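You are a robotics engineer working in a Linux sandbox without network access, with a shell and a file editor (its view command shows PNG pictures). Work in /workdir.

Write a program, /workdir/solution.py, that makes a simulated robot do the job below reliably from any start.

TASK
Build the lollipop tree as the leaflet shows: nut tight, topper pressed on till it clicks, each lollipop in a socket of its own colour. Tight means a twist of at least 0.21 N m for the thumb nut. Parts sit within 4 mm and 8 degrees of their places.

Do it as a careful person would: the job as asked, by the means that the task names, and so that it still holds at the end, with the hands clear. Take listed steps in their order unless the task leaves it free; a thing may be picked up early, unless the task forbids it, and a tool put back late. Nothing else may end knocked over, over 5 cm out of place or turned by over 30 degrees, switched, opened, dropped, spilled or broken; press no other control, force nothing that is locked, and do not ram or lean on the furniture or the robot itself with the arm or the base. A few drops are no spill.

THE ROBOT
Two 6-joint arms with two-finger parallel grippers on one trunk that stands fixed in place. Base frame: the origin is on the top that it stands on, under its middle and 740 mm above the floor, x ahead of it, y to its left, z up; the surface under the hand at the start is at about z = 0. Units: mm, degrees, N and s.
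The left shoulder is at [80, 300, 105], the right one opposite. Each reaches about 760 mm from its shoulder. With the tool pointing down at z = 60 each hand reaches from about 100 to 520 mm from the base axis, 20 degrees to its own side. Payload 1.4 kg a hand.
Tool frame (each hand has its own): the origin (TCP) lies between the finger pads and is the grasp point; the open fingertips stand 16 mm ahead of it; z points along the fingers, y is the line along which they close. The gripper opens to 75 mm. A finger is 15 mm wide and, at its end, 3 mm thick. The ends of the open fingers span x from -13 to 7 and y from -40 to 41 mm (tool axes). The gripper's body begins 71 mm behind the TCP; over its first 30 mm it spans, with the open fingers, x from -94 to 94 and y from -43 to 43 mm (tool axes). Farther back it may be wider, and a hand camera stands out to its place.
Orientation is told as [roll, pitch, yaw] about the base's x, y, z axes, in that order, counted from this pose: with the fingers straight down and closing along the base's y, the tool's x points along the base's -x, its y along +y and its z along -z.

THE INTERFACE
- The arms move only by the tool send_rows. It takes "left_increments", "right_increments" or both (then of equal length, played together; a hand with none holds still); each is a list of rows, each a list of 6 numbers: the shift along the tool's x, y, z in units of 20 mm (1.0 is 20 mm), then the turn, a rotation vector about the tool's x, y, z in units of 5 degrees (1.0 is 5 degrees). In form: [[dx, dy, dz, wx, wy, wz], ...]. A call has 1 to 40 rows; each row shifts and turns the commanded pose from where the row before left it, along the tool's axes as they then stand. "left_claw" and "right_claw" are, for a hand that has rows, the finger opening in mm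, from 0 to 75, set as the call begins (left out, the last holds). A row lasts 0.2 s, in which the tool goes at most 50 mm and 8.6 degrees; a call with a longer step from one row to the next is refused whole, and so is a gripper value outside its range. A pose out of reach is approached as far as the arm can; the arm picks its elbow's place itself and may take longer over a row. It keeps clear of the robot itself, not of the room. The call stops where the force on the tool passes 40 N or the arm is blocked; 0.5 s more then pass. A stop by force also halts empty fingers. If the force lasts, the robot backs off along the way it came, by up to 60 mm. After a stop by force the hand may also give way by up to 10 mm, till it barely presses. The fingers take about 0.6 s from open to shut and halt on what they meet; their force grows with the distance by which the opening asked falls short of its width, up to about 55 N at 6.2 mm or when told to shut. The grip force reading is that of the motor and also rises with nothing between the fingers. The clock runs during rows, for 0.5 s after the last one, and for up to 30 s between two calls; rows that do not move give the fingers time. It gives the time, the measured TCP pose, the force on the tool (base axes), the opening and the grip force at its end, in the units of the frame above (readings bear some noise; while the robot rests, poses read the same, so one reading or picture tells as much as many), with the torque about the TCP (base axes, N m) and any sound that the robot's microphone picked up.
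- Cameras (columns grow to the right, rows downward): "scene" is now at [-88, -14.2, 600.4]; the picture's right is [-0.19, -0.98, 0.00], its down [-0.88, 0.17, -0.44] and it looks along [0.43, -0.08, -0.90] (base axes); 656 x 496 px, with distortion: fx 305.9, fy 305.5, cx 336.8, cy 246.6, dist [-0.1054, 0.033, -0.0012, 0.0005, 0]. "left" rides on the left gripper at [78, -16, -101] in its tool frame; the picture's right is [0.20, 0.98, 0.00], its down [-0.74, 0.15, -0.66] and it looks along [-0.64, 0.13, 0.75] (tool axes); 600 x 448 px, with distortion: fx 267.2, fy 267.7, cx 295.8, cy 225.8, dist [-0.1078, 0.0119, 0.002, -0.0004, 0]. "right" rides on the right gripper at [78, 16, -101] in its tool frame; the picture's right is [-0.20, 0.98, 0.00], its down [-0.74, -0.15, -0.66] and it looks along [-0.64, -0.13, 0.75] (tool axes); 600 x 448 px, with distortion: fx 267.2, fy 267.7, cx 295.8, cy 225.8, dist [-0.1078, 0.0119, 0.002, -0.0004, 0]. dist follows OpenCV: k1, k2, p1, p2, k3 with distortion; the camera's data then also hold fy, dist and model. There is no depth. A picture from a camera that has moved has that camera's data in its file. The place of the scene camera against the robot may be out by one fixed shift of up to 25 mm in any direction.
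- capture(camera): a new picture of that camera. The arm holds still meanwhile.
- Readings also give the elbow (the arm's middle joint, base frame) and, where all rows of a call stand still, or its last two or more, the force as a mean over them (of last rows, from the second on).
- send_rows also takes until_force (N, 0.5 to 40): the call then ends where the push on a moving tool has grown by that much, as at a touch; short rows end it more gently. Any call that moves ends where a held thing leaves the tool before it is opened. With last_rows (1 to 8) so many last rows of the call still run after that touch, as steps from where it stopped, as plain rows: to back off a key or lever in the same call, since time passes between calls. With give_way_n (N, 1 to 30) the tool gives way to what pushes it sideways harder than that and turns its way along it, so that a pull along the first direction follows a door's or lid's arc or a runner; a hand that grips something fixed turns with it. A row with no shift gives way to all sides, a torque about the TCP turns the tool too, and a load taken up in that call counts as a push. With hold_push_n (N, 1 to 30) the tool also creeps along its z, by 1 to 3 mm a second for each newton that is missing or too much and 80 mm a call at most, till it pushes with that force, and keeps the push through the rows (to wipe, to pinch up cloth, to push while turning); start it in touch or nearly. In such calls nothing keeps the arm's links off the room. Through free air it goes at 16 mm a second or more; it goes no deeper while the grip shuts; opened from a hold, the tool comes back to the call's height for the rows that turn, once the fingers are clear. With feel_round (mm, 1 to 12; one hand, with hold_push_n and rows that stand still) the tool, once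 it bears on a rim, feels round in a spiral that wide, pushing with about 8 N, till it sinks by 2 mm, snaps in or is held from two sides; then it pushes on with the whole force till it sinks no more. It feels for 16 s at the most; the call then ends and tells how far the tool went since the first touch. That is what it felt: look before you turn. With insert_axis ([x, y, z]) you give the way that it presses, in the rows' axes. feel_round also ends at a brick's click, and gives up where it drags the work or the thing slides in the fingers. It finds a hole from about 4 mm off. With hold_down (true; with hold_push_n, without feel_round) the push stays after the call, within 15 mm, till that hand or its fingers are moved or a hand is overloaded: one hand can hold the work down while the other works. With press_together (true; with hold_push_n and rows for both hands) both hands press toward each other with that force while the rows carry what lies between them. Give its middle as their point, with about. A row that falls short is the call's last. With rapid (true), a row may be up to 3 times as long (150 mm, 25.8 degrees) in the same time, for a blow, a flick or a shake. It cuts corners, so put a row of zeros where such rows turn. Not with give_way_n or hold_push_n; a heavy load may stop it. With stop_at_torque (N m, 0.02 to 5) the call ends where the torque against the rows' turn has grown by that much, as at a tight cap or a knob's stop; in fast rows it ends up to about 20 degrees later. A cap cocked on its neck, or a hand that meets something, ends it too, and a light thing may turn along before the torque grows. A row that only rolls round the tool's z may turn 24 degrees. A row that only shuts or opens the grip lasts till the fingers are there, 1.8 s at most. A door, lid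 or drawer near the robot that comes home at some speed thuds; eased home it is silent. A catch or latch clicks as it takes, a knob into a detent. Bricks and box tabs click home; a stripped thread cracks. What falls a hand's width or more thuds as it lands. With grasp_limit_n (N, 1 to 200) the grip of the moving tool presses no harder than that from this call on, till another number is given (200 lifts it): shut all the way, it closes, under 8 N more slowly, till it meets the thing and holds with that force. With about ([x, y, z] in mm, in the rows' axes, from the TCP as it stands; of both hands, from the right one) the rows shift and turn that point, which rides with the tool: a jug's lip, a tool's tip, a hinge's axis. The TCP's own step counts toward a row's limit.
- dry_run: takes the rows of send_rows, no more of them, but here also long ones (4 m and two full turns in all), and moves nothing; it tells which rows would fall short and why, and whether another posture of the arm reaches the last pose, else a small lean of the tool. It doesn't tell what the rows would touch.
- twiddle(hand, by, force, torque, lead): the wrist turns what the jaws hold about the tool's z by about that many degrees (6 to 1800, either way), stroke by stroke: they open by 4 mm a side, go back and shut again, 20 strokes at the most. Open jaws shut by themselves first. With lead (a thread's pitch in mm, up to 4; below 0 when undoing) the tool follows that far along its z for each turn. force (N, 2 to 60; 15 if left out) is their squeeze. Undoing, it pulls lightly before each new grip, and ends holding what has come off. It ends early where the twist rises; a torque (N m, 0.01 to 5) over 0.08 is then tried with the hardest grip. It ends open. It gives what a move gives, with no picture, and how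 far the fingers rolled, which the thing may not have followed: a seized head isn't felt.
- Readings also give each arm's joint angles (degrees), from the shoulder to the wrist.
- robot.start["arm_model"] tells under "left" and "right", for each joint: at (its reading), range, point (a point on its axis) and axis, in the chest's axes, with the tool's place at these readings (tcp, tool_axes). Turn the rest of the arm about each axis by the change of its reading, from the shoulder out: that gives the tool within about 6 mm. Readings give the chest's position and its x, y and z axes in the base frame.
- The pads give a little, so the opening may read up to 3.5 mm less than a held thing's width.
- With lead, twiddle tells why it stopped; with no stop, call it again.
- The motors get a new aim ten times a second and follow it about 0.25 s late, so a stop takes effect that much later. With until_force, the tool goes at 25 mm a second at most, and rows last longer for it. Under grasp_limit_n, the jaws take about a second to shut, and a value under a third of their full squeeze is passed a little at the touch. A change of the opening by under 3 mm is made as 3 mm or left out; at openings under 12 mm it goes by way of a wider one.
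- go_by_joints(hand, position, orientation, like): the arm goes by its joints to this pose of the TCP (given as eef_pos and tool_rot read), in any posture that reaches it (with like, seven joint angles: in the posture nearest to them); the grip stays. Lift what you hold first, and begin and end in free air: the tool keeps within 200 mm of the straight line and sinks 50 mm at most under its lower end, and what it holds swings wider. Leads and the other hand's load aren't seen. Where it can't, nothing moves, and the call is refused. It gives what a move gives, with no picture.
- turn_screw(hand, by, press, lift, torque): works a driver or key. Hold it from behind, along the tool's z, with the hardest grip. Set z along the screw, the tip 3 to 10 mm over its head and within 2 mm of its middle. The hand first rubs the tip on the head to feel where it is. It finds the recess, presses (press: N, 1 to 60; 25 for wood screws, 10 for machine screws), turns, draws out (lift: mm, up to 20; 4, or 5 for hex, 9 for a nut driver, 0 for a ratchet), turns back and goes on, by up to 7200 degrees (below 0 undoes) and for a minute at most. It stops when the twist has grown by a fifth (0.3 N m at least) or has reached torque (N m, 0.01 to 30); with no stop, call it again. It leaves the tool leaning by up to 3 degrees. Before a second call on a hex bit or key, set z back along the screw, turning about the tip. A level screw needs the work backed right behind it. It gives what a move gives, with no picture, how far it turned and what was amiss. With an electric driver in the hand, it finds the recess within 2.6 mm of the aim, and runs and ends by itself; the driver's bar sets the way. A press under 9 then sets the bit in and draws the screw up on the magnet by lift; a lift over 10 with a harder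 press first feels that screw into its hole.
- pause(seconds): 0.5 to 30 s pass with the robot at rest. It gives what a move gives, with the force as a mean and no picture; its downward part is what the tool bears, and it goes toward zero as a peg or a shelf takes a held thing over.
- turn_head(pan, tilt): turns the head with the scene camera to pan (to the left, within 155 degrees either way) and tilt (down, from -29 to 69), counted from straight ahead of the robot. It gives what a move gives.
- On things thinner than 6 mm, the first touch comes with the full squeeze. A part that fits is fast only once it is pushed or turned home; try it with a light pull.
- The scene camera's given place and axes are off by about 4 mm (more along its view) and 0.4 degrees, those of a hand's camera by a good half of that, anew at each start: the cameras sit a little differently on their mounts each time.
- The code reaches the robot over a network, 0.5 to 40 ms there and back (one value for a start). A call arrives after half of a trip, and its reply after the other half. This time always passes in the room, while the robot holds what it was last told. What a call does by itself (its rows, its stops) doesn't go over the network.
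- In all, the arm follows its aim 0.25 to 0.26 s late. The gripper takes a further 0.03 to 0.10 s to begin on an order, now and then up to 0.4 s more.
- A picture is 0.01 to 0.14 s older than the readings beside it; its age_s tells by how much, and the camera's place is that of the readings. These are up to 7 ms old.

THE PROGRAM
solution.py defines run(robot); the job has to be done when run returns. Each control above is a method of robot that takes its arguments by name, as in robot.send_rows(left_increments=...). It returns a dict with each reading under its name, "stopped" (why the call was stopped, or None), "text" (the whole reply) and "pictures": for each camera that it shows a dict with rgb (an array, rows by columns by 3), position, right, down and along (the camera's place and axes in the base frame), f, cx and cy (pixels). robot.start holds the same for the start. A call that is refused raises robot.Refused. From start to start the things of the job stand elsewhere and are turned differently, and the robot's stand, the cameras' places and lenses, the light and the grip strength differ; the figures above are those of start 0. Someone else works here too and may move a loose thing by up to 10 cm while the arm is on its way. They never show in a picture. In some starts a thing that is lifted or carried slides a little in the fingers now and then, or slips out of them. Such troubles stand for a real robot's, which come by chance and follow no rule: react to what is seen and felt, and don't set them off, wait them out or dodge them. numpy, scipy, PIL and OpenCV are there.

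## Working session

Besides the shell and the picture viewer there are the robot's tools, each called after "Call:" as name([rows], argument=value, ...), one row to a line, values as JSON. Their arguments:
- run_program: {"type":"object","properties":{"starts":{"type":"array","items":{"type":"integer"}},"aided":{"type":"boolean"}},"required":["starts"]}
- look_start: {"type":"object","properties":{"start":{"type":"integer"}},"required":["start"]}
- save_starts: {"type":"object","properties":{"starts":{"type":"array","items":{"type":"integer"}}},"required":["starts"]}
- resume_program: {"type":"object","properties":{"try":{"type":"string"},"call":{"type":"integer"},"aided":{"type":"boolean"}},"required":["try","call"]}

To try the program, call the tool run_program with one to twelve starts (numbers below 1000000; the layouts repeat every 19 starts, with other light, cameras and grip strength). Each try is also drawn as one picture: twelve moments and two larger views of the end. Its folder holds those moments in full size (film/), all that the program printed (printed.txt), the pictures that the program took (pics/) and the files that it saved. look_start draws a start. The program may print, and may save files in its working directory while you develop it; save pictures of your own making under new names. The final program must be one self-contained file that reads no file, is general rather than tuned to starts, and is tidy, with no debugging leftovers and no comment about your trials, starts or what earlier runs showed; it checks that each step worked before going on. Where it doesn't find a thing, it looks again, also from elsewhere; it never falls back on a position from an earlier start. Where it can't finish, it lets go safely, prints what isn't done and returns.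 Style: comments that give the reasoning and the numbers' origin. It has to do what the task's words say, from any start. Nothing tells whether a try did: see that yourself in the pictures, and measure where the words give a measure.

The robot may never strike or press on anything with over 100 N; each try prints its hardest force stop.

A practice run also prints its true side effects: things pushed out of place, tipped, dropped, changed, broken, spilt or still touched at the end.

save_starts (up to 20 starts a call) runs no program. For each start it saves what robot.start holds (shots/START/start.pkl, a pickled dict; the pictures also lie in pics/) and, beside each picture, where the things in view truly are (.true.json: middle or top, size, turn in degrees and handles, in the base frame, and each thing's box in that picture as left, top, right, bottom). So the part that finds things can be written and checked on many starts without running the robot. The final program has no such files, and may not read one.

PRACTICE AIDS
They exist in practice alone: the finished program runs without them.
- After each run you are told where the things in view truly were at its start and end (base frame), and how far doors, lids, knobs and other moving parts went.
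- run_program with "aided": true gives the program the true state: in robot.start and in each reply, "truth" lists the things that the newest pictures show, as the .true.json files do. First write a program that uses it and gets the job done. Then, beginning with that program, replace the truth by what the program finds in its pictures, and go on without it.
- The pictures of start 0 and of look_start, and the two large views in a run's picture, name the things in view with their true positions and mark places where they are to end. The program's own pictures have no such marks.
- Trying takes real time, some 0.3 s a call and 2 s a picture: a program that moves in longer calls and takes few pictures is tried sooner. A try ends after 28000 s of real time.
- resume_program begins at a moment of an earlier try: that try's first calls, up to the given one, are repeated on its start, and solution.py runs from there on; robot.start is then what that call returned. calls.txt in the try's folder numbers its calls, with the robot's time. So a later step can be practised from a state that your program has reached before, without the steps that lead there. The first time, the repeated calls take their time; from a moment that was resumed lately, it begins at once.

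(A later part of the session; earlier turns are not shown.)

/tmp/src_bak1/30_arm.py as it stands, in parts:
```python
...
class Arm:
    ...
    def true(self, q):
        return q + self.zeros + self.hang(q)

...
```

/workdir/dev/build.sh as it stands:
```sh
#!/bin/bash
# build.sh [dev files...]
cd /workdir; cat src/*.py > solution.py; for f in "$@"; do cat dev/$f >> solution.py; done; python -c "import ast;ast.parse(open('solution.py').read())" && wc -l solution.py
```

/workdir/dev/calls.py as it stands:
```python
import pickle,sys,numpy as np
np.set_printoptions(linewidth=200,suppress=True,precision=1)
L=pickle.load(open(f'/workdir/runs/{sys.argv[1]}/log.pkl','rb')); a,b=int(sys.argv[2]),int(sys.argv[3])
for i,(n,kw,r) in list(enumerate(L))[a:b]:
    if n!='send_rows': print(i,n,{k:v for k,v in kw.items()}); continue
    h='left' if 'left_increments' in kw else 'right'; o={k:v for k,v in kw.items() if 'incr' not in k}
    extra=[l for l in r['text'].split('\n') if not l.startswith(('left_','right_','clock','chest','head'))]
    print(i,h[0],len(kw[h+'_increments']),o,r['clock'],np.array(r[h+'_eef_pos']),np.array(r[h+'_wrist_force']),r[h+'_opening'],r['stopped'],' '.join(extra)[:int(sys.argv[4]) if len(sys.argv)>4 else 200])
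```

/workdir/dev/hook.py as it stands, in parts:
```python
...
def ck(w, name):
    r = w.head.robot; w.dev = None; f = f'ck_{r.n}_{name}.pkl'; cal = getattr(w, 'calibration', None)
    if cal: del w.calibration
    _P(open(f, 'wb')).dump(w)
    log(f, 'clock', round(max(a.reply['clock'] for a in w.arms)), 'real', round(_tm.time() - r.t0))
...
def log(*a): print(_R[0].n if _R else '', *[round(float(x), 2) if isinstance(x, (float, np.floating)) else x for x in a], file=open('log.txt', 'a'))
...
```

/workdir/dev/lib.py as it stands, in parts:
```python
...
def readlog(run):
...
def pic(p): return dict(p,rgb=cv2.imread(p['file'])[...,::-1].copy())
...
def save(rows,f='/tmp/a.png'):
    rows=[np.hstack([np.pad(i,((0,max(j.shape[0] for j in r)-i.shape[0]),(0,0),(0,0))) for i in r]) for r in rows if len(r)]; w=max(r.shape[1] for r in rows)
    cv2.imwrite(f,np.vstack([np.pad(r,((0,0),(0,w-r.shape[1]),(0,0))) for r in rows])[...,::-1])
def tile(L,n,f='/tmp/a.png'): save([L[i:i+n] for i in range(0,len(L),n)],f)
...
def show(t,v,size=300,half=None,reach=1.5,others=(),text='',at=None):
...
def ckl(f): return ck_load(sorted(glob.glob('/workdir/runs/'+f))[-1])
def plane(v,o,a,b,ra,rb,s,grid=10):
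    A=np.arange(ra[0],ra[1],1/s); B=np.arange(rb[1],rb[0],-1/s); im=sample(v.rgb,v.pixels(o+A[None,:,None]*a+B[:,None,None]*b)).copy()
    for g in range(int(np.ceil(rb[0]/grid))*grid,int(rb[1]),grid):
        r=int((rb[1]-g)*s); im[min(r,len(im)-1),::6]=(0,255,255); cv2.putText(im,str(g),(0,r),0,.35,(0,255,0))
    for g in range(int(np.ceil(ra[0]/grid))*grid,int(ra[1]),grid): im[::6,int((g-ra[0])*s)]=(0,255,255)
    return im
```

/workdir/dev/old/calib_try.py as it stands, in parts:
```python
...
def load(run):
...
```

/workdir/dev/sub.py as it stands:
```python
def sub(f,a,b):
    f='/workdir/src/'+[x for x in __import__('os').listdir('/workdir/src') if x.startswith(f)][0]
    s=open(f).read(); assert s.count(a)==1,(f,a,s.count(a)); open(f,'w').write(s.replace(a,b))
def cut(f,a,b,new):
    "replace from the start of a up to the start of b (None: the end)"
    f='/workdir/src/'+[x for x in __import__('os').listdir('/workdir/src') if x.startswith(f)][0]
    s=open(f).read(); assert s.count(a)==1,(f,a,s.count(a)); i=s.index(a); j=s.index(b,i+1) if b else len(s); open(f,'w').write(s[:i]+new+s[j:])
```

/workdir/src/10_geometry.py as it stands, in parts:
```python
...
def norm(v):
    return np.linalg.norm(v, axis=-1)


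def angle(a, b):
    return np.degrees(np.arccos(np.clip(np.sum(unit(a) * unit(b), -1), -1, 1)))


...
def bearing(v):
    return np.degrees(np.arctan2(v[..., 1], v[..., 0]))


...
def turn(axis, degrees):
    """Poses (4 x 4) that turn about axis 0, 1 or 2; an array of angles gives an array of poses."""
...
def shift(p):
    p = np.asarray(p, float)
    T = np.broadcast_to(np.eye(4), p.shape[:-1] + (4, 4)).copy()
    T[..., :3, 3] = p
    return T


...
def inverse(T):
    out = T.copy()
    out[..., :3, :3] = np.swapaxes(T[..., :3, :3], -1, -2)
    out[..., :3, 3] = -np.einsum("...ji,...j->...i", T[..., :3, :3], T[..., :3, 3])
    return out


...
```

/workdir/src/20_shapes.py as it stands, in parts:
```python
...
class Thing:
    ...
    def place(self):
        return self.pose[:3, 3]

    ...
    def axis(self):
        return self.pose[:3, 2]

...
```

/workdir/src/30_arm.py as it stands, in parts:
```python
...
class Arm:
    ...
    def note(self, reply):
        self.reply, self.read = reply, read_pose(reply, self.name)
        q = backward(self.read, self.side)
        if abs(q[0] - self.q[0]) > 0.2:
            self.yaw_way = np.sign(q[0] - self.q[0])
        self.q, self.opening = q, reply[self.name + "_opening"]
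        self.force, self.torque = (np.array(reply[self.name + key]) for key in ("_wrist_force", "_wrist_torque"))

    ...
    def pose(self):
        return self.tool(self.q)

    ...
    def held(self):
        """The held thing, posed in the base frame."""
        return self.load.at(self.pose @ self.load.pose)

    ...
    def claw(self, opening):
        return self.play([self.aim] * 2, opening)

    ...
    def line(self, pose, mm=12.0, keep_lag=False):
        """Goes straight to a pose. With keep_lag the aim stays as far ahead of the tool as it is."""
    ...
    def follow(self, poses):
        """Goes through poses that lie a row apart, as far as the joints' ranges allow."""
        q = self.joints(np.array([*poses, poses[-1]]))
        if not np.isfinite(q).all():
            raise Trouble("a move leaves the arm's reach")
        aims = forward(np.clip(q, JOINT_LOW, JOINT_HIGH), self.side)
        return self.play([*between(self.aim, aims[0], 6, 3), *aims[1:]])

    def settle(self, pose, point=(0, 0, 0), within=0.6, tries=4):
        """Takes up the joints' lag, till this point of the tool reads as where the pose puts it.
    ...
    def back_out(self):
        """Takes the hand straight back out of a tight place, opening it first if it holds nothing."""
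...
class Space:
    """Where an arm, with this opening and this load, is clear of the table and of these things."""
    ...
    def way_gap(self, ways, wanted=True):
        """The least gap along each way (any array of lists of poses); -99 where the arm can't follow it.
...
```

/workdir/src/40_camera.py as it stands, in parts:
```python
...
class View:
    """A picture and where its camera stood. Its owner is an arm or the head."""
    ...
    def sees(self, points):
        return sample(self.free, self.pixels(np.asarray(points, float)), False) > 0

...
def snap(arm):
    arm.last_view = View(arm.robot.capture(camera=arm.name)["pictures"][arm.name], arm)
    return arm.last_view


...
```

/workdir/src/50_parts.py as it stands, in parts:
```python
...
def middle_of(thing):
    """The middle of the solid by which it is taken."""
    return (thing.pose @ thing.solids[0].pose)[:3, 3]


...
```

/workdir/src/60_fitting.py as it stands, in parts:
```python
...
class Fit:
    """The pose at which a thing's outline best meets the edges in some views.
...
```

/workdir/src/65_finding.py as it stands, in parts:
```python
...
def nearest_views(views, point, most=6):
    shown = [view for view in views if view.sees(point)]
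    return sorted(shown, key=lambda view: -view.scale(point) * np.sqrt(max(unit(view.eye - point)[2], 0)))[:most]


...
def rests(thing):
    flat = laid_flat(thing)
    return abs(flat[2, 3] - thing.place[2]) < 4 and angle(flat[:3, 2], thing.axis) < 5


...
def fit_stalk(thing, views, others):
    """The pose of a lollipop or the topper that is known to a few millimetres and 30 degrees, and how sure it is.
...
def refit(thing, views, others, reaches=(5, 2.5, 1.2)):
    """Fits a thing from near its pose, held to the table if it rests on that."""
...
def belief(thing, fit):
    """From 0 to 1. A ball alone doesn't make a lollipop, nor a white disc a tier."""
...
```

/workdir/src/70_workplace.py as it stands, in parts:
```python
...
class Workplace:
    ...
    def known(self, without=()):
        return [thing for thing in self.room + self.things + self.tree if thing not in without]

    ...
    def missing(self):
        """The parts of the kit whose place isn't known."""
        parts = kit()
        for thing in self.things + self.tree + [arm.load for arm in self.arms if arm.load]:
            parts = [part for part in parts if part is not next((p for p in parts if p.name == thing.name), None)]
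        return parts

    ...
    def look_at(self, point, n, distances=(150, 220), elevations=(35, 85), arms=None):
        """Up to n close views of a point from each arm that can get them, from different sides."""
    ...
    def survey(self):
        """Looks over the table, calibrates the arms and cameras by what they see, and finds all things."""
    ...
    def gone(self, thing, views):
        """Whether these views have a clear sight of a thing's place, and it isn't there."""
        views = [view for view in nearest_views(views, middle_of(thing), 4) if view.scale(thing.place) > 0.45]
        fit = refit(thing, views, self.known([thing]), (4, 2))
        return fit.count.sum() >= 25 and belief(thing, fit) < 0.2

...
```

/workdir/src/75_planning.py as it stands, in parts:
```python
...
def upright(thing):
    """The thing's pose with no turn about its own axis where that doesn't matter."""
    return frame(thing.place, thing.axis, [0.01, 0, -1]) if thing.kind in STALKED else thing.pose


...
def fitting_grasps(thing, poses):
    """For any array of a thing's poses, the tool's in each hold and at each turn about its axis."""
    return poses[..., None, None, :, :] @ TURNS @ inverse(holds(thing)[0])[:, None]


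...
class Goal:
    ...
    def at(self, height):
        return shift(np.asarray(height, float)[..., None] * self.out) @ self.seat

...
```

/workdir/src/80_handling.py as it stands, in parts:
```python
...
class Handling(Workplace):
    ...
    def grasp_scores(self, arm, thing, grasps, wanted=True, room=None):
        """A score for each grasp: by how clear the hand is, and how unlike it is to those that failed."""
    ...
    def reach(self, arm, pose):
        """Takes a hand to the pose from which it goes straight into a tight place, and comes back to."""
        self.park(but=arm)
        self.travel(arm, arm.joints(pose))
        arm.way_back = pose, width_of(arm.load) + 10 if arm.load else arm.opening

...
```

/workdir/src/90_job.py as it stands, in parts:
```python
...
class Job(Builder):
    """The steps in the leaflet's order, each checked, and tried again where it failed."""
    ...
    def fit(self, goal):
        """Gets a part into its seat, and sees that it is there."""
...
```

```bash
cd /workdir; cat src/65_finding.py src/40_camera.py
```

```text
# ----------------------------------------------------------------------------------------------
# Finding things
# ----------------------------------------------------------------------------------------------

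CELL = 4.0
# Cells over all that the arms can reach, and somewhat more.
GRID = np.stack(np.meshgrid(np.arange(-200, 900, CELL), np.arange(-1000, 1000, CELL), [0.0], indexing="ij"), -1)[:, :, 0]

# How far a first guess may be out (see Fit), for a thing that rests on the table and for any other.
RESTING, LOOSE = (6, 6, 0.3, 0.2, 0.2, 6), (6, 6, 6, 6, 6, 6)


def table_colour(view):
    """The median colour of the table's wood in a view."""
    rgb = view.rgb[::6, ::6][view.free[::6, ::6] > 0]
    wood = rgb[(likeness(tint(rgb), "wood") > 0.5) & (rgb[:, 0] > 45)]
    return np.median(wood if len(wood) > 50 else rgb, 0)


def stands_out(rgb, tints, colour, table):
    """From 0 to 1, how much pixels look like this colour rather than like the table."""
    if colour == "white":  # twice the wood's blue in the same light, and a third more in a shadow
        return likeness(tints, colour) * np.clip(np.log((rgb[..., 2] + 6) / (table[2] + 6)) / 0.25 - 1, 0, 1)
    if colour == "pine":  # yellower than the table by 0.2, and lighter
        yellower = np.clip((tints[1] - tint(table)[1]) / 0.1 - 0.4, 0, 1)
        return yellower * (tints[0] > 0.15) * (tints[1] < 0.75) * np.clip(rgb[..., 1] / table[1] * 3 - 2.2, 0, 1)
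    return likeness(tints, colour)


def from_above(views, colours, z):
    """For each colour a map of the cells at this height: the share of the views that show it there."""
    points, weights = (GRID + Z * z).astype(np.float32), np.full(GRID.shape[:2], 0.02, np.float32)
    maps = np.zeros((len(colours),) + GRID.shape[:2], np.float32)
    for view in views:
        rays = points - view.eye.astype(np.float32)
        pixels = view.lens.pixels(rays @ view.pose[:3, :3].astype(np.float32))
        shown = sample(view.free, pixels, False) > 0
        weight = unit(rays[shown])[:, 2] ** 2  # a flat view is easily blocked
        rgb = sample(view.rgb, pixels[shown]).astype(np.float32)
        tints, table = tint(rgb), table_colour(view)
        weights[shown] += weight
        for colour, share in zip(colours, maps):
            share[shown] += weight * stands_out(rgb, tints, colour, table)
    return maps / weights


def stencil(half, radius, yaw=0.0, rim=12.0):
    """A filter that answers 1 to a rounded rectangle with nothing of its colour in a rim round it."""
    n = int((norm(half) + radius + rim) / CELL) + 1
    cells = np.stack(np.meshgrid(*[np.arange(-n, n + 1) * CELL] * 2, [0.0], indexing="ij"), -1)[:, :, 0]
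    out = Solid(turn(2, yaw), (*half, 1e4), radius, 0, None).distance(cells)
    inside, round_it = out < 0, (out > CELL) & (out < CELL + rim)
    return (inside / inside.sum() - round_it / round_it.sum()).astype(np.float32)


def best_place(shares, half, radius=0.0, yaws=(0,), rim=12.0, allowed=True):
    """The score and pose at which a map looks most like a rounded rectangle."""
    best = (-1.0, None)
    for yaw in yaws:
        scores = cv2.filter2D(shares, -1, stencil(half, radius, yaw, rim), borderType=cv2.BORDER_CONSTANT) * allowed
        cell = np.unravel_index(scores.argmax(), scores.shape)
        if scores[cell] > best[0]:
            best = (scores[cell], shift(GRID[cell]) @ turn(2, yaw))
    return best


def nearest_views(views, point, most=6):
    shown = [view for view in views if view.sees(point)]
    return sorted(shown, key=lambda view: -view.scale(point) * np.sqrt(max(unit(view.eye - point)[2], 0)))[:most]


def turn_by_sockets(tier, views, most):
    """The tier turned about its axis, by so many degrees at most, till its sockets' colours match the pictures."""
    yaws = np.arange(-most, most, 2.0)
    scores = np.zeros(len(yaws))
    for socket, view in product(tier.solids[2:], views):
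        middles = carry(tier.pose @ turn(2, yaws), [socket.pose[:3, 3]])[:, 0]
        scores += likeness(tint(view.colours(middles)), socket.colour)
    return tier.at(tier.pose @ turn(2, yaws[ndimage.gaussian_filter1d(scores, 2, mode="wrap").argmax()]))


def sphere_of_directions(n):
    k = np.arange(n) + 0.5
    z = 1 - 2 * k / n
    return heading(k * 137.508) * np.sqrt(1 - z * z)[:, None] + Z * z[:, None]


DIRECTIONS = sphere_of_directions(7000)  # 2.4 degrees apart: 3 mm at a stick's end


def stick_scores(thing, views, directions):
    """How well a white stick (or the topper's stem and foot) shows along each direction from the ball."""
    last = thing.solids[-1]
    along = np.linspace(26, length_of(thing) - 4, 8)
    scores = np.zeros(len(directions))
    for view in views:
        size = 2 * int((last.radius + 4) * view.scale(thing.place)) + 3
        blue = np.log(view.rgb[..., 2].astype(np.float32) + 6)
        ridge = cv2.morphologyEx(blue, cv2.MORPH_TOPHAT, np.ones((size, size), np.uint8))
        white = np.clip(ridge / 0.5, 0, 1) * likeness(tint(view.rgb), "white") * view.free
        points = thing.place + directions[:, None] * along[:, None]
        # Seen end on, a stick would be no more than the ball's own band or glint.
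        clear = norm(np.cross(points - thing.place, unit(thing.place - view.eye))) > thing.solids[0].skin + 2
        scores += (sample(white.astype(np.float32), view.pixels(points)) * clear).mean(1)
        if thing.kind == "lollipop":
            scores += 0.3 * likeness(tint(view.colours(thing.place + 20 * directions)), thing.colour)
    return scores / len(views)


def laid_flat(thing):
    """The pose in which a thing would rest on the table, with its place and heading as they are."""
    if thing.kind not in STALKED:
        return shift(thing.place * [1, 1, 0]) @ turn(2, bearing(thing.pose[:3, 0]))
    # It lies on the band round its ball, which stands 0.5 mm proud, and on its other end.
    last, height = thing.solids[-1], thing.solids[0].skin + 0.5
    dip = np.degrees(np.arcsin((height - last.radius - last.flare) / length_of(thing)))
    return shift([*thing.place[:2], height]) @ turn(2, bearing(thing.axis)) @ turn(1, 90 + dip)


def rests(thing):
    flat = laid_flat(thing)
    return abs(flat[2, 3] - thing.place[2]) < 4 and angle(flat[:3, 2], thing.axis) < 5


def fit_stalked(thing, views, others):
    """Fits a lollipop or the topper, of which only the ball's place is roughly known."""
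    radius = thing.solids[0].skin
    low = thing.place[2] < radius + 7
    alone = Thing("ball", thing.solids[:1], shift([*thing.place[:2], radius + 0.5]) if low else thing.pose)
    fit = Fit(alone, views, (6, 6, 1 if low else 12, 1, 1, 1), (6, 2), others)
    if fit.quality < 0.2:
        return fit
    thing = thing.at(fit.pose)
    tip = thing.place[2] + DIRECTIONS[:, 2] * length_of(thing) - thing.solids[-1].extent[0] * (thing.place[2] < 40)
    directions, tip = DIRECTIONS[(tip > -4) & (tip < 50)], tip[(tip > -4) & (tip < 50)]
    axis = directions[(stick_scores(thing, views, directions) + 0.05 * (tip < 3)).argmax()]
    # The white band halves the ball, and the half that was found may be either.
    fits = [refit(thing.at(frame(thing.place + axis * along * radius, axis, square_to(axis)[0])), views, others, (3.5, 1.5))
            for along in (0, -0.7, 0.7)]
    return max(fits, key=lambda fit: belief(thing, fit))


def fit_stalk(thing, views, others):
    """The pose of a lollipop or the topper that is known to a few millimetres and 30 degrees, and how sure it is.

    On the tree a white stalk shows against white, lighter or darker. So the ball is placed by its
    colour, and the stalk is then swung about it till both its sides lie on edges of any kind.
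    """
    fit = Fit(Thing("ball", thing.solids[:1], thing.pose), views, (3, 3, 3, 1, 1, 1), (6, 2.5, 1.2), others)
    place, axis = fit.pose[:3, 3], thing.axis
    along = np.linspace(thing.solids[0].skin + 4, length_of(thing) - 1, 24)
    radius = -np.min([solid.distance(Z * along[:, None] + 30 * X) for solid in thing.solids[1:]], 0)[:, None] + 30
    shown = [~hidden(place + axis * along[:, None], view, others) for view in views]
    for step, n, width in ((1.0, 30, 1.2), (0.2, 9, 0.6)):  # degrees, steps to either side, mm to either side of an edge
        swings = np.tan(np.radians(step * (np.indices((2 * n + 1,) * 2).reshape(2, -1).T - n)))
        directions, edges = unit(axis + swings @ np.array(square_to(axis))), 0
        for view, free in zip(views, shown):
            middles, across = place + directions[:, None] * along[:, None], unit(np.cross(directions, place - view.eye))[:, None]
            sides = [np.clip(norm(np.log((view.colours(middles + side * across * (radius - width)) + 6)
                                         / (view.colours(middles + side * across * (radius + width)) + 6))) / 0.3, 0, 1)
                     for side in (-1, 1)]
            edges = edges + ((np.minimum(*sides) + np.mean(sides, 0)) / 2 * free * view.sees(middles)).sum(1)
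        edges = edges / max(np.sum(shown), 12)
        # What the views leave open stays as it was known.
        scores = edges - 0.03 * np.log1p((angle(directions, thing.axis) / 2) ** 2)
        weights = np.maximum(scores - scores.max() + 0.02, 0) * (angle(directions, directions[scores.argmax()]) < 2)
        axis = unit(weights @ directions)
    return frame(place, axis, thing.pose[:3, 0]), min(fit.quality / 0.7, edges[scores.argmax()])


def refit(thing, views, others, reaches=(5, 2.5, 1.2)):
    """Fits a thing from near its pose, held to the table if it rests on that."""
    if not rests(thing):
        fit = Fit(thing, views, (4, 4, 2, 3, 3, 5), reaches, others)
        if not rests(thing.at(fit.pose)):
            return fit
        thing = thing.at(fit.pose)
    return Fit(thing.at(laid_flat(thing)), views, RESTING, reaches, others)


def belief(thing, fit):
    """From 0 to 1. A ball alone doesn't make a lollipop, nor a white disc a tier."""
    if fit.count.sum() < 12:
        return 0.0
    if thing.kind in STALKED:
        # The white band takes a fifth of the ball's outline.
        return np.sqrt(min(1, fit.share[0] / 0.8) * fit.share[-1]) if len(fit.share) > 1 else 0.0
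    if "tier" in thing.kind:
        return np.average(fit.share[2:], weights=fit.count[2:] + 1e-3)
    return fit.quality


def find_large(thing, views, known, allowed):
    """Looks for the base, a tier, a rack or the leaflet; gives it posed, or None.

    A thing that has a pose is sought at that height, and turned about as it was.
    """
    was = np.eye(4) if thing.pose is None else shift(-thing.place * [1, 1, 0]) @ thing.pose
    solid = next(solid for solid in thing.solids if solid.colour)
    for other in known:
        if other.kind in ("base", "large tier", "small tier", "rack"):
            allowed = allowed & (norm((GRID - other.place)[..., :2]) > 70)
    if thing.kind == "leaflet":
        # Its front edge is the line where white begins; further back its image spreads out.
        white = from_above(views, ["white"], 0)[0]
        rising = np.maximum(white - np.roll(ndimage.maximum_filter1d(white, 3, axis=0), 4, axis=0), 0)
        score, pose = best_place(rising, (6, solid.half[1]), yaws=range(-20, 21, 2), allowed=allowed)
        pose = pose @ shift((-5, 0, 0))
    else:
        shares = from_above(views, [thing.colour], was[2, 3] + 2 * solid.half[2])[0]
        yaws = range(0, 180, 6) if thing.kind == "rack" else [0]
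        score, pose = best_place(shares, solid.half[:2], solid.radius, yaws, allowed=allowed)
    if score < 0.2:
        return None
    most, thing = 90 if thing.pose is None else 44, thing.at(pose @ was)
    views = nearest_views(views, thing.place + 10 * Z, 8)
    if "tier" in thing.kind:
        thing = turn_by_sockets(thing, views, most)
    fit = refit(thing, views, known, (8, 4, 2))
    if belief(thing, fit) > 0.3:
        return thing.at(fit.pose)
    return thing if score > 0.3 else None  # before the cameras are calibrated, only the map agrees


def find_small(wanted, views, known, allowed, heights=(13, 38, 60, 84)):
    """Looks for lollipops, sleeves, the nut and the topper; gives those found, the surest first.

    The heights are those of a head that lies, leans on a rack, or stands in one.
    """
    colours = sorted({"yellow" if thing.colour == "brass" else thing.colour for thing in wanted})
    leads = []
    for z in heights:
        for colour, shares in zip(colours, from_above(views, colours, z)):
            scores = cv2.filter2D(shares, -1, stencil((0, 0), 18 if colour == "pink" else 12.5, rim=8)) * allowed
            peaks = (scores > 0.22) & (scores == ndimage.maximum_filter(scores, 5))
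            leads += [(score, colour, point + Z * z) for score, point in zip(scores[peaks], GRID[peaks])]
    found = []
    for score, colour, point in sorted(leads, key=lambda lead: -lead[0] - 0.15 * (lead[2][2] < 20)):
        others, near = known + [thing for _, thing in found], nearest_views(views, point)
        # Colour that known things of that colour account for is no lead.
        alike = [Thing("", solids, thing.pose) for thing in others
                 for solids in [[s for s in thing.solids if s.colour == colour or s.colour == "brass" == thing.colour]] if solids]
        rays = [point + unit(point - view.eye) * np.arange(-110, 111, 5.0)[:, None] for view in near]
        if not near or np.mean([any(thing.distance(ray).min() < 4 for thing in alike) for ray in rays]) > 0.6:
            continue
        guesses = []
        for thing in {t.name: t for t in wanted if t.colour == colour or (t.colour, colour) == ("brass", "yellow")}.values():
            if thing.kind in STALKED:
                fits = [fit_stalked(thing.at(shift(point)), near, others)]
            else:
                fits = [refit(thing.at(shift(point * [1, 1, 0])), near, others, (8, 3, 1.2))] if point[2] < 40 else []
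            guesses += [(belief(thing, fit), thing.at(fit.pose)) for fit in fits]
        guesses = [guess for guess in guesses if guess[0] > 0.45 and all(
            other.distance(middle_of(guess[1])) > 3 for other in others if other.kind != "rack")]
        if guesses:
            found.append(max(guesses, key=lambda guess: guess[0]))
    return sorted(found, key=lambda guess: -guess[0])


# ----------------------------------------------------------------------------------------------
# Cameras
# ----------------------------------------------------------------------------------------------

class Lens:
    """A camera's optics, with OpenCV's distortion. Points are in the camera's frame."""

    def __init__(self, picture):
        self.focus = np.array([picture["f"], picture["fy"]])
        self.middle = np.array([picture["cx"], picture["cy"]])
        self.dist = np.array(picture["dist"], float)
        self.size = np.array(picture["rgb"].shape[1::-1])

    def pixels(self, points):
        depth = points[..., 2]
        x, y = points[..., 0] / np.maximum(depth, 1e-3), points[..., 1] / np.maximum(depth, 1e-3)
        k1, k2, p1, p2, _ = self.dist
        rr = x * x + y * y
        radial = 1 + (k1 + k2 * np.minimum(rr, 3)) * np.minimum(rr, 3)  # the formula folds back outside the picture
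        bent = np.stack([x * radial + 2 * p1 * x * y + p2 * (rr + 2 * x * x),
                         y * radial + p1 * (rr + 2 * y * y) + 2 * p2 * x * y], -1)
        return np.where((depth > 1)[..., None], np.clip(bent * self.focus + self.middle, -9e3, 9e3), -9e3)

    def rays(self, pixels):
        flat = ((np.asarray(pixels, float) - self.middle) / self.focus).reshape(-1, 1, 2)
        flat = cv2.undistortPointsIter(flat, np.eye(3), self.dist, None, None, (cv2.TERM_CRITERIA_COUNT, 20, 0))
        return unit(np.c_[flat[:, 0], np.ones(len(flat))]).reshape(np.shape(pixels)[:-1] + (3,))


def sample(image, pixels, smooth=True):
    """The image's values at any array of pixels; zero outside it."""
    flat = pixels.reshape(-1, 2).astype(np.float32)
    padded = np.r_[flat, np.zeros((-len(flat) % 1024 or 1024, 2), np.float32)].reshape(-1, 1024, 2)
    values = cv2.remap(image, padded, None, cv2.INTER_LINEAR if smooth else cv2.INTER_NEAREST)
    return values.reshape((-1,) + image.shape[2:])[:len(flat)].reshape(pixels.shape[:-1] + image.shape[2:])


def unhidden(lens, mount, opening, pad):
    """The part of a hand camera's picture that the hand itself leaves free."""
    fingers = [[(x, s * (opening / 2 + y), z) for z, back, thick in rows for x in (back, 6.5) for y in (0, thick)]
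               for s in (-1, 1) for rows in zip(FINGER, FINGER[1:])]
    body = [(x, y, z) for x in (-94, -40, 8) for y in np.linspace(-52, 52, 5) for z in (-58, -95)]
    hidden = np.zeros(lens.size[::-1], np.uint8)
    for piece in fingers + [body]:
        cv2.fillConvexPoly(hidden, cv2.convexHull(lens.pixels(carry(inverse(mount), piece)).round().astype(np.int32)), 1)
    return 1 - cv2.dilate(hidden, cv2.getStructuringElement(cv2.MORPH_ELLIPSE, (2 * pad + 1,) * 2))


class View:
    """A picture and where its camera stood. Its owner is an arm or the head."""

    def __init__(self, picture, owner):
        self.rgb, self.lens, self.owner = picture["rgb"], Lens(picture), owner
        self.given = frame(picture["position"], picture["along"], picture["right"])
        self.on_hand = isinstance(owner, Arm)
        if self.on_hand:
            self.q, self.opening = owner.q + owner.hang(owner.q), owner.opening
            self.given = inverse(owner.read) @ self.given
        self.correct()

    def correct(self):
        """Places the camera by what is known of its errors by now."""
        self.pose = self.mount = mounted(self.given, self.owner.mount)
        self.free = np.ones(self.rgb.shape[:2], np.uint8)
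        if self.on_hand:
            self.tool = self.owner.stand @ forward(self.q + self.owner.zeros, self.owner.side)
            self.pose = self.tool @ self.mount
            # 5 mm of unknown mount move the fingers' image by 14 px.
            self.free = unhidden(self.lens, self.mount, self.opening, 16 if self.owner.doubt else 3)
        self.free[:2] = self.free[-2:] = self.free[:, :2] = self.free[:, -2:] = 0

    @property
    def eye(self):
        return self.pose[:3, 3]

    def pixels(self, points):
        return self.lens.pixels((points - self.eye) @ self.pose[:3, :3])

    def rays(self, pixels):
        return self.lens.rays(pixels) @ self.pose[:3, :3].T

    def scale(self, point):
        """Pixels to the millimetre at a point."""
        return self.lens.focus[0] / norm(point - self.eye)

    def sees(self, points):
        return sample(self.free, self.pixels(np.asarray(points, float)), False) > 0

    def colours(self, points):
        return sample(self.rgb, self.pixels(points)).astype(np.float32)


class Head:
    """The head with the scene camera."""

    name = "scene"

    def __init__(self, robot):
        self.robot, self.mount = robot, np.zeros(6)

    def look(self, pan):
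        self.robot.turn_head(pan=float(pan), tilt=55)  # at this tilt the table's whole depth is in the picture
        return View(self.robot.capture(camera="scene")["pictures"]["scene"], self)


def snap(arm):
    arm.last_view = View(arm.robot.capture(camera=arm.name)["pictures"][arm.name], arm)
    return arm.last_view


def mounted(given, error):
    return shift(error[:3]) @ given @ pose_of(np.r_[0, 0, 0, error[3:]])
```

```bash
cd /workdir; cat > /tmp/t.py <<'E'
exec(open('/workdir/dev/lib.py').read())
L=readlog('022_start0'); a=[pic(list(L[i][2]['pictures'].values())[0])['rgb'] for i in (583,591)]
L=readlog('022_start2'); b=[pic(list(L[i][2]['pictures'].values())[0])['rgb'] for i in (204,212)]
save([a,b])
w=ckl('022_start0/ck_579*')
for t in w.things:
    if t.name=='yellow lollipop' or t.kind=='rack': print(t.name,t.place,t.axis)
w=ckl('022_start2/ck_200*')
for t in w.things:
    if t.kind in('topper','nut'): print(t.name,t.place,t.axis)
E
python /tmp/t.py; python dev/calls.py 022_start0 583 592 100
```

```text
192 mm rack [ 322.65 -412.75    0.03] [-0. -0.  1.]
144 mm rack [309.75 299.08   0.42] [-0. -0.  1.]
yellow lollipop [500.54 263.56  13.09] [-0.34  0.93 -0.15]
yellow lollipop [ 304.88 -498.23   13.13] [-0.97  0.21 -0.15]
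yellow lollipop [342.25 329.03  86.47] [-0.01 -0.02 -1.  ]
nut [430.58 -51.49  -0.06] [0. 0. 1.]
topper [426.35 118.92  19.28] [0.71 0.7  0.06]
583 capture {'camera': 'left'}
584 l 6 {} 1074.5 [344.9 315.6  94.3] [ 1.7 -1.4  0.5] 51.0 None left joints allow a turn about the tool's z of: [220.0, -20.0]
585 l 4 {} 1075.8 [343.  314.3  86.4] [ 0.2 -0.5  0.6] 51.0 None left joints allow a turn about the tool's z of: [230.0, -20.0]
586 l 2 {} 1076.7 [343.6 315.8  84.6] [ 0.3 -0.3  1. ] 51.0 None left joints allow a turn about the tool's z of: [230.0, -20.0]
587 l 2 {} 1077.6 [343.5 315.9  84.7] [ 0.  -0.5 -0.7] 51.0 None left joints allow a turn about the tool's z of: [220.0, -20.0]
588 l 2 {} 1078.5 [343.5 315.9  86.3] [ 0.   0.3 -1.2] 51.0 None left joints allow a turn about the tool's z of: [220.0, -20.0]
589 l 2 {'left_claw': 0.0} 1079.7 [344.3 316.2  87.5] [0.4 0.1 1.1] 25.2 None left joints allow a turn about the tool's z of: [220.0, -20.0]
590 l 9 {} 1082.0 [343.9 314.3 142. ] [ 0.1 -0.2 -3.4] 24.9 None left joints allow a turn about the tool's z of: [220.0, -20.0]
591 capture {'camera': 'left'}
```

View /tmp/a.png

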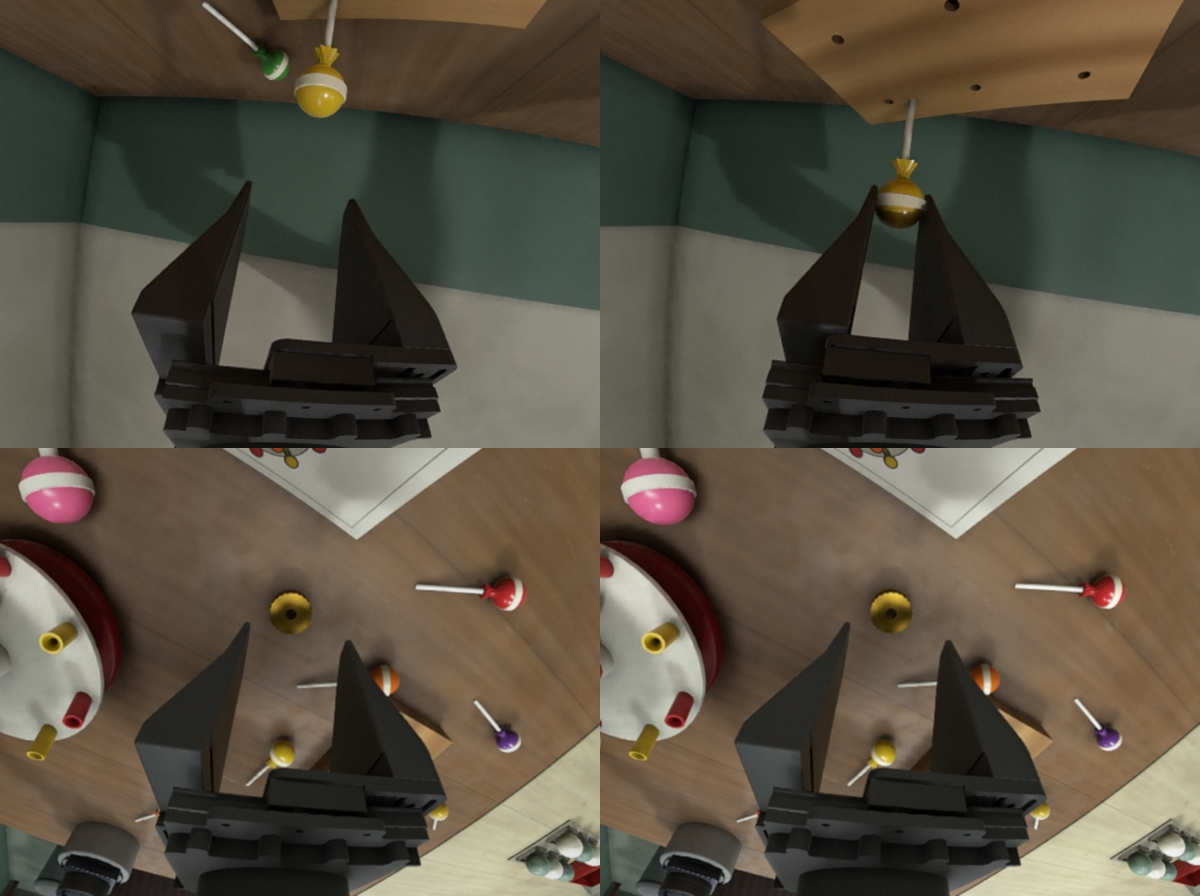

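```bash
cd /workdir; cat > /tmp/t.py <<'E'
exec(open('/workdir/dev/lib.py').read())
L=readlog('022_start0')
for i in (583,591):
    print([t for t in L[i][2]['truth'] if t['name']=='yellow lollipop' and abs(t['centre'][0]-350)<30 and t['centre'][1]>0])
w=ckl('022_start0/ck_579*'); a=w.arms[0]
t=[t for t in w.things if t.name=='yellow lollipop' and t.place[2]>50][0]
for i in range(580,584):
    if L[i][0]=='send_rows' and 'left_increments' in L[i][1]: a.note(L[i][2])
v0=View(pic(L[583][2]['pictures']['left']),a)
f=refit(t,[v0],w.known([t]),(6,3,1.2)); print(f.pose[:3,3],f.pose[:3,2],f.doubt); t=t.at(f.pose)
for i in range(584,590): a.note(L[i][2])
print(a.pose)
a.load=t.at(inverse(a.pose)@t.pose); a.load.pose = shift(-middle_of(a.load) * Y) @ a.load.pose
a.note(L[590][2]); v=View(pic(L[591][2]['pictures']['left']),a)
print(a.held.place,a.held.axis, a.load.place)
p,s=fit_stalk(a.held,[v],[]); print(p[:3,3],p[:3,2],s)
tile([show(t,v0,400),show(a.held,v,400),show(t.at(p),v,400)],3)
E
python /tmp/t.py
```

```text
[{'name': 'yellow lollipop', 'centre': [348.0, 326.0, 51.0], 'size': [27.0, 27.0, 90.0], 'yaw': 108.0, 'tilt': 0, 'foot_top_z': [6.0, 97.0]}]
[{'name': 'yellow lollipop', 'centre': [350.0, 327.0, 105.0], 'size': [27.0, 27.0, 90.0], 'yaw': 121.0, 'tilt': 8, 'foot_top_z': [57.0, 152.0]}]
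[342.4  324.77  85.  ] [-0.   -0.01 -1.  ] [0.16 0.84 0.39 1.6  0.32 4.97]
[[ -0.16  -0.96   0.21 341.51]
 [ -0.59   0.26   0.77 319.1 ]
 [ -0.8   -0.01  -0.61  88.29]
 [  0.     0.     0.     1.  ]]
[342.46 321.53 139.23] [-0.02 -0.03 -1.  ] [-0.84  0.    6.53]
[342.79 323.85 136.79] [ 0.08  0.46 -0.89] 0.974192221959432
```

View /tmp/a.png

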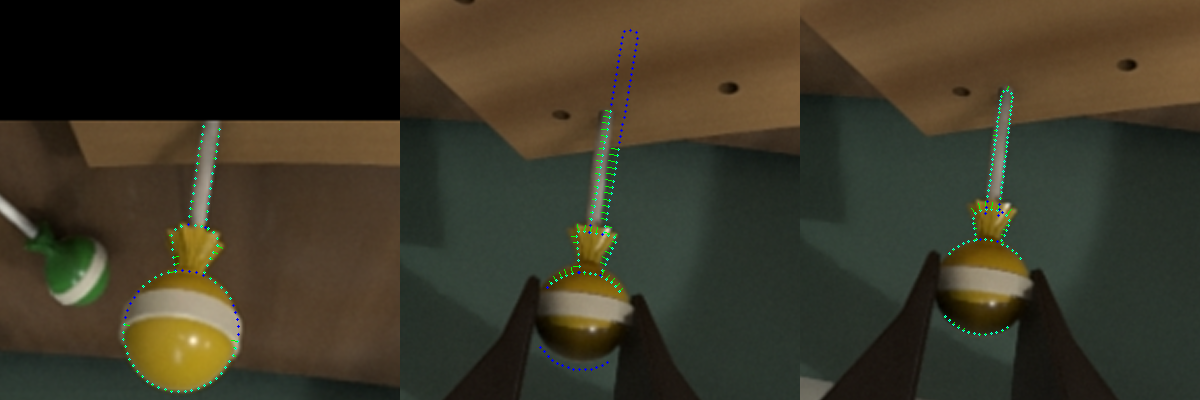

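```bash
cd /workdir; cat > /tmp/t.py <<'E'
import json,glob
for k in range(19):
    T={}
    for f in glob.glob(f'/workdir/shots/{k}/pics/*.true.json'):
        d=json.load(open(f)); d=d if isinstance(d,list) else d.get('things',d)
        for t in d: T[(t['name'],tuple(t.get('centre',t.get('middle'))))]=t
    print(k,len([1 for n,c in T if 'lolli' in n]),[(n[:3],[int(x) for x in c],t.get('tilt')) for (n,c),t in T.items() if ('lolli' in n and c[2]>14)])
E
python /tmp/t.py; cat > /tmp/t.py <<'E'
exec(open('/workdir/dev/lib.py').read())
L=readlog('022_start0')
w=ckl('022_start0/ck_579*'); a=w.arms[0]
r=[t for t in w.things if t.name=='144 mm rack'][0]
im=pic(L[591][2]['pictures']['left'])['rgb']
V=[]
for i,(n,kw,rep) in enumerate(L[:583]):
    if n=='send_rows':
        for b in w.arms: b.note(rep)
    if n=='capture' and kw['camera']!='scene':
        v=View(pic(rep['pictures'][kw['camera']]),w.arms[kw['camera']=='right'])
        if v.sees(r.place+25*Z): V.append(v)
V=nearest_views(V,r.place+25*Z,2)
save([[plane(v,r.place+25*Z,r.pose[:3,0],r.pose[:3,1],(-80,80),(-50,50),4) for v in V],[cv2.resize(im[0:240,150:600],None,fx=2.8,fy=2.8,interpolation=cv2.INTER_CUBIC)]])
E
python /tmp/t.py
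```

```text
0 12 [('yel', [348, 326, 51], 0)]
1 12 []
2 12 []
3 12 []
4 12 []
5 12 []
6 12 [('yel', [299, 623, 23], 61)]
7 12 []
8 12 []
9 12 []
10 12 [('gre', [306, -273, 23], 61)]
11 12 [('pur', [175, 200, 23], 61)]
12 12 []
13 12 [('yel', [324, 480, 51], 3)]
14 12 []
15 12 [('yel', [289, 483, 51], 5)]
16 12 []
17 12 []
18 12 []
```

View /tmp/a.png

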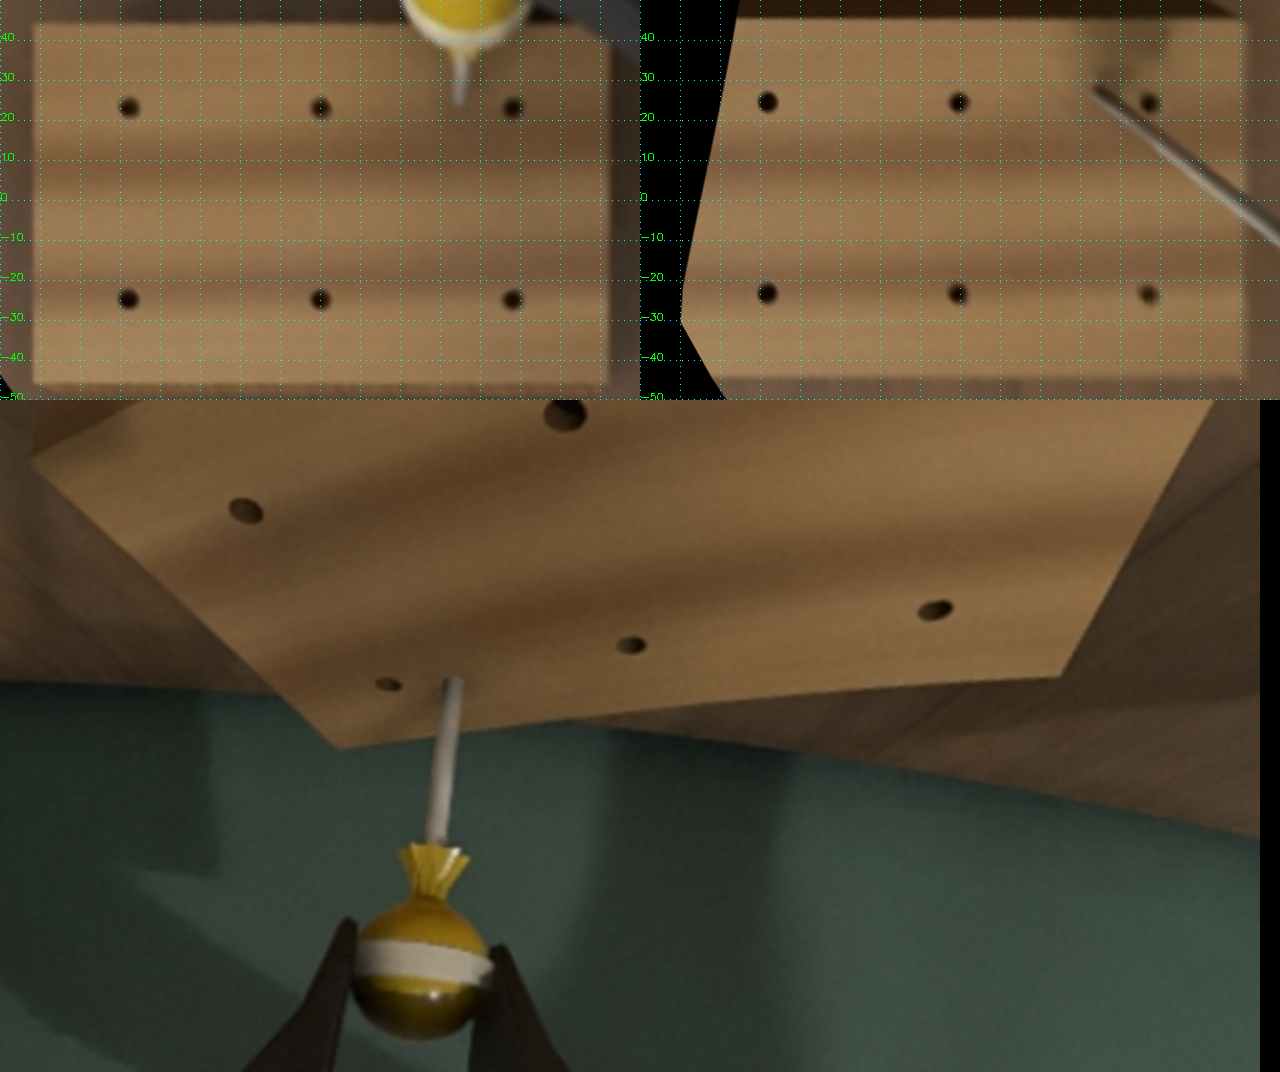

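```bash
cd /workdir; cat > /tmp/e.py <<'E'
exec(open('/workdir/dev/sub.py').read())
sub('70','''        return fit.count.sum() >= 25 and belief(thing, fit) < 0.2''','''        return fit.count.sum() >= 25 and max(belief(thing, fit), fit.quality * ("tier" not in thing.kind)) < 0.2''')
E
python /tmp/e.py
cat > dev/e8.py <<'E'
def experiment(robot, w):
    import resource
    w = Job(robot); w.survey(); print('missing', [t.name for t in w.missing()], 'cpu', round(_tm.process_time()), 'rss', resource.getrusage(0).ru_maxrss // 1000)
    ck(w, 'survey')
    for t in w.things + w.tree:
        if t.kind in ('rack', 'base') or (t.kind == 'lollipop' and not rests(t)): print(t.name, t.place, t.axis, round(bearing(t.pose[:3, 0])))
    st = [t for t in w.things if t.kind == 'lollipop' and t.place[2] > 70]
    if not st: return
    t = st[0]; arm = w.arms[int(t.place[1] < 0)]; r = min((x for x in w.things if x.kind == 'rack'), key=lambda x: norm(x.place - t.place))
    w.look_at(t.place * [1, 1, 0] + 25 * Z, 2, (130, 170), (35, 55), [arm])
    grasps = fitting_grasps(t, upright(t))[:2].reshape(-1, 4, 4)
    ways = (shift(t.place) @ turn(2, [-40, -20, 0, 20, 40]) @ shift(-t.place)) @ grasps[:, None]
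    sc = w.grasp_scores(arm, t, grasps) + np.minimum(5, Space(arm, w.known([t]), 40).way_gap(ways))
    g = grasps[sc.argmax()]; print('score', sc.max())
    arm.claw(45); w.reach(arm, shift(30 * Z) @ g); v = snap(arm); f = refit(t, [v], w.known([t])); g = shift(f.pose[:3, 3] - t.place) @ g; t.pose = f.pose
    arm.line(shift(7 * Z) @ g); arm.settle(g); snap(arm); arm.claw(0); snap(arm)
    def rep(s):
        v = snap(arm); f = Fit(r, [v], (5, 5, 5, 5, 5, 8), (8, 4, 2), [t]); r.pose = f.pose
        log(s, arm.pose[2, 3] - g[2, 3], arm.force, 'rack', f.quality, f.count.sum(), 'z at stick', (r.place[2] - (t.place - r.place)[:2] @ r.axis[:2]), r.place, angle(r.axis, Z), bearing(r.pose[:3, 0]))
    rep('shut')
    for h in (4, 8):
        arm.line(shift(h * Z) @ g, 2); rep('lift')
    robot.pause(seconds=10); rep('wait')
    for k in range(4):
        a = 40 * np.sin(np.linspace(0, 4 * np.pi, 72))
        arm.follow(shift(t.place + 10 * Z) @ turn(2, a) @ shift(-t.place) @ g); rep('twist')
    for k in range(2):
        ph = np.linspace(0, 360 * 4, 72); rad = 6 * np.minimum(1, np.minimum(ph, ph[-1] - ph) / 90); c = t.place * [1, 1, 0] + 15 * Z
        arm.follow(shift(c + 10 * Z) @ turn(2, ph) @ turn(0, rad) @ turn(2, -ph) @ shift(-c) @ g); rep('rock')
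    arm.line(g, 2); rep('down'); arm.claw(45); rep('open'); arm.back_out()
E
dev/build.sh hook.py e8.py
```

```text
2414 solution.py
```

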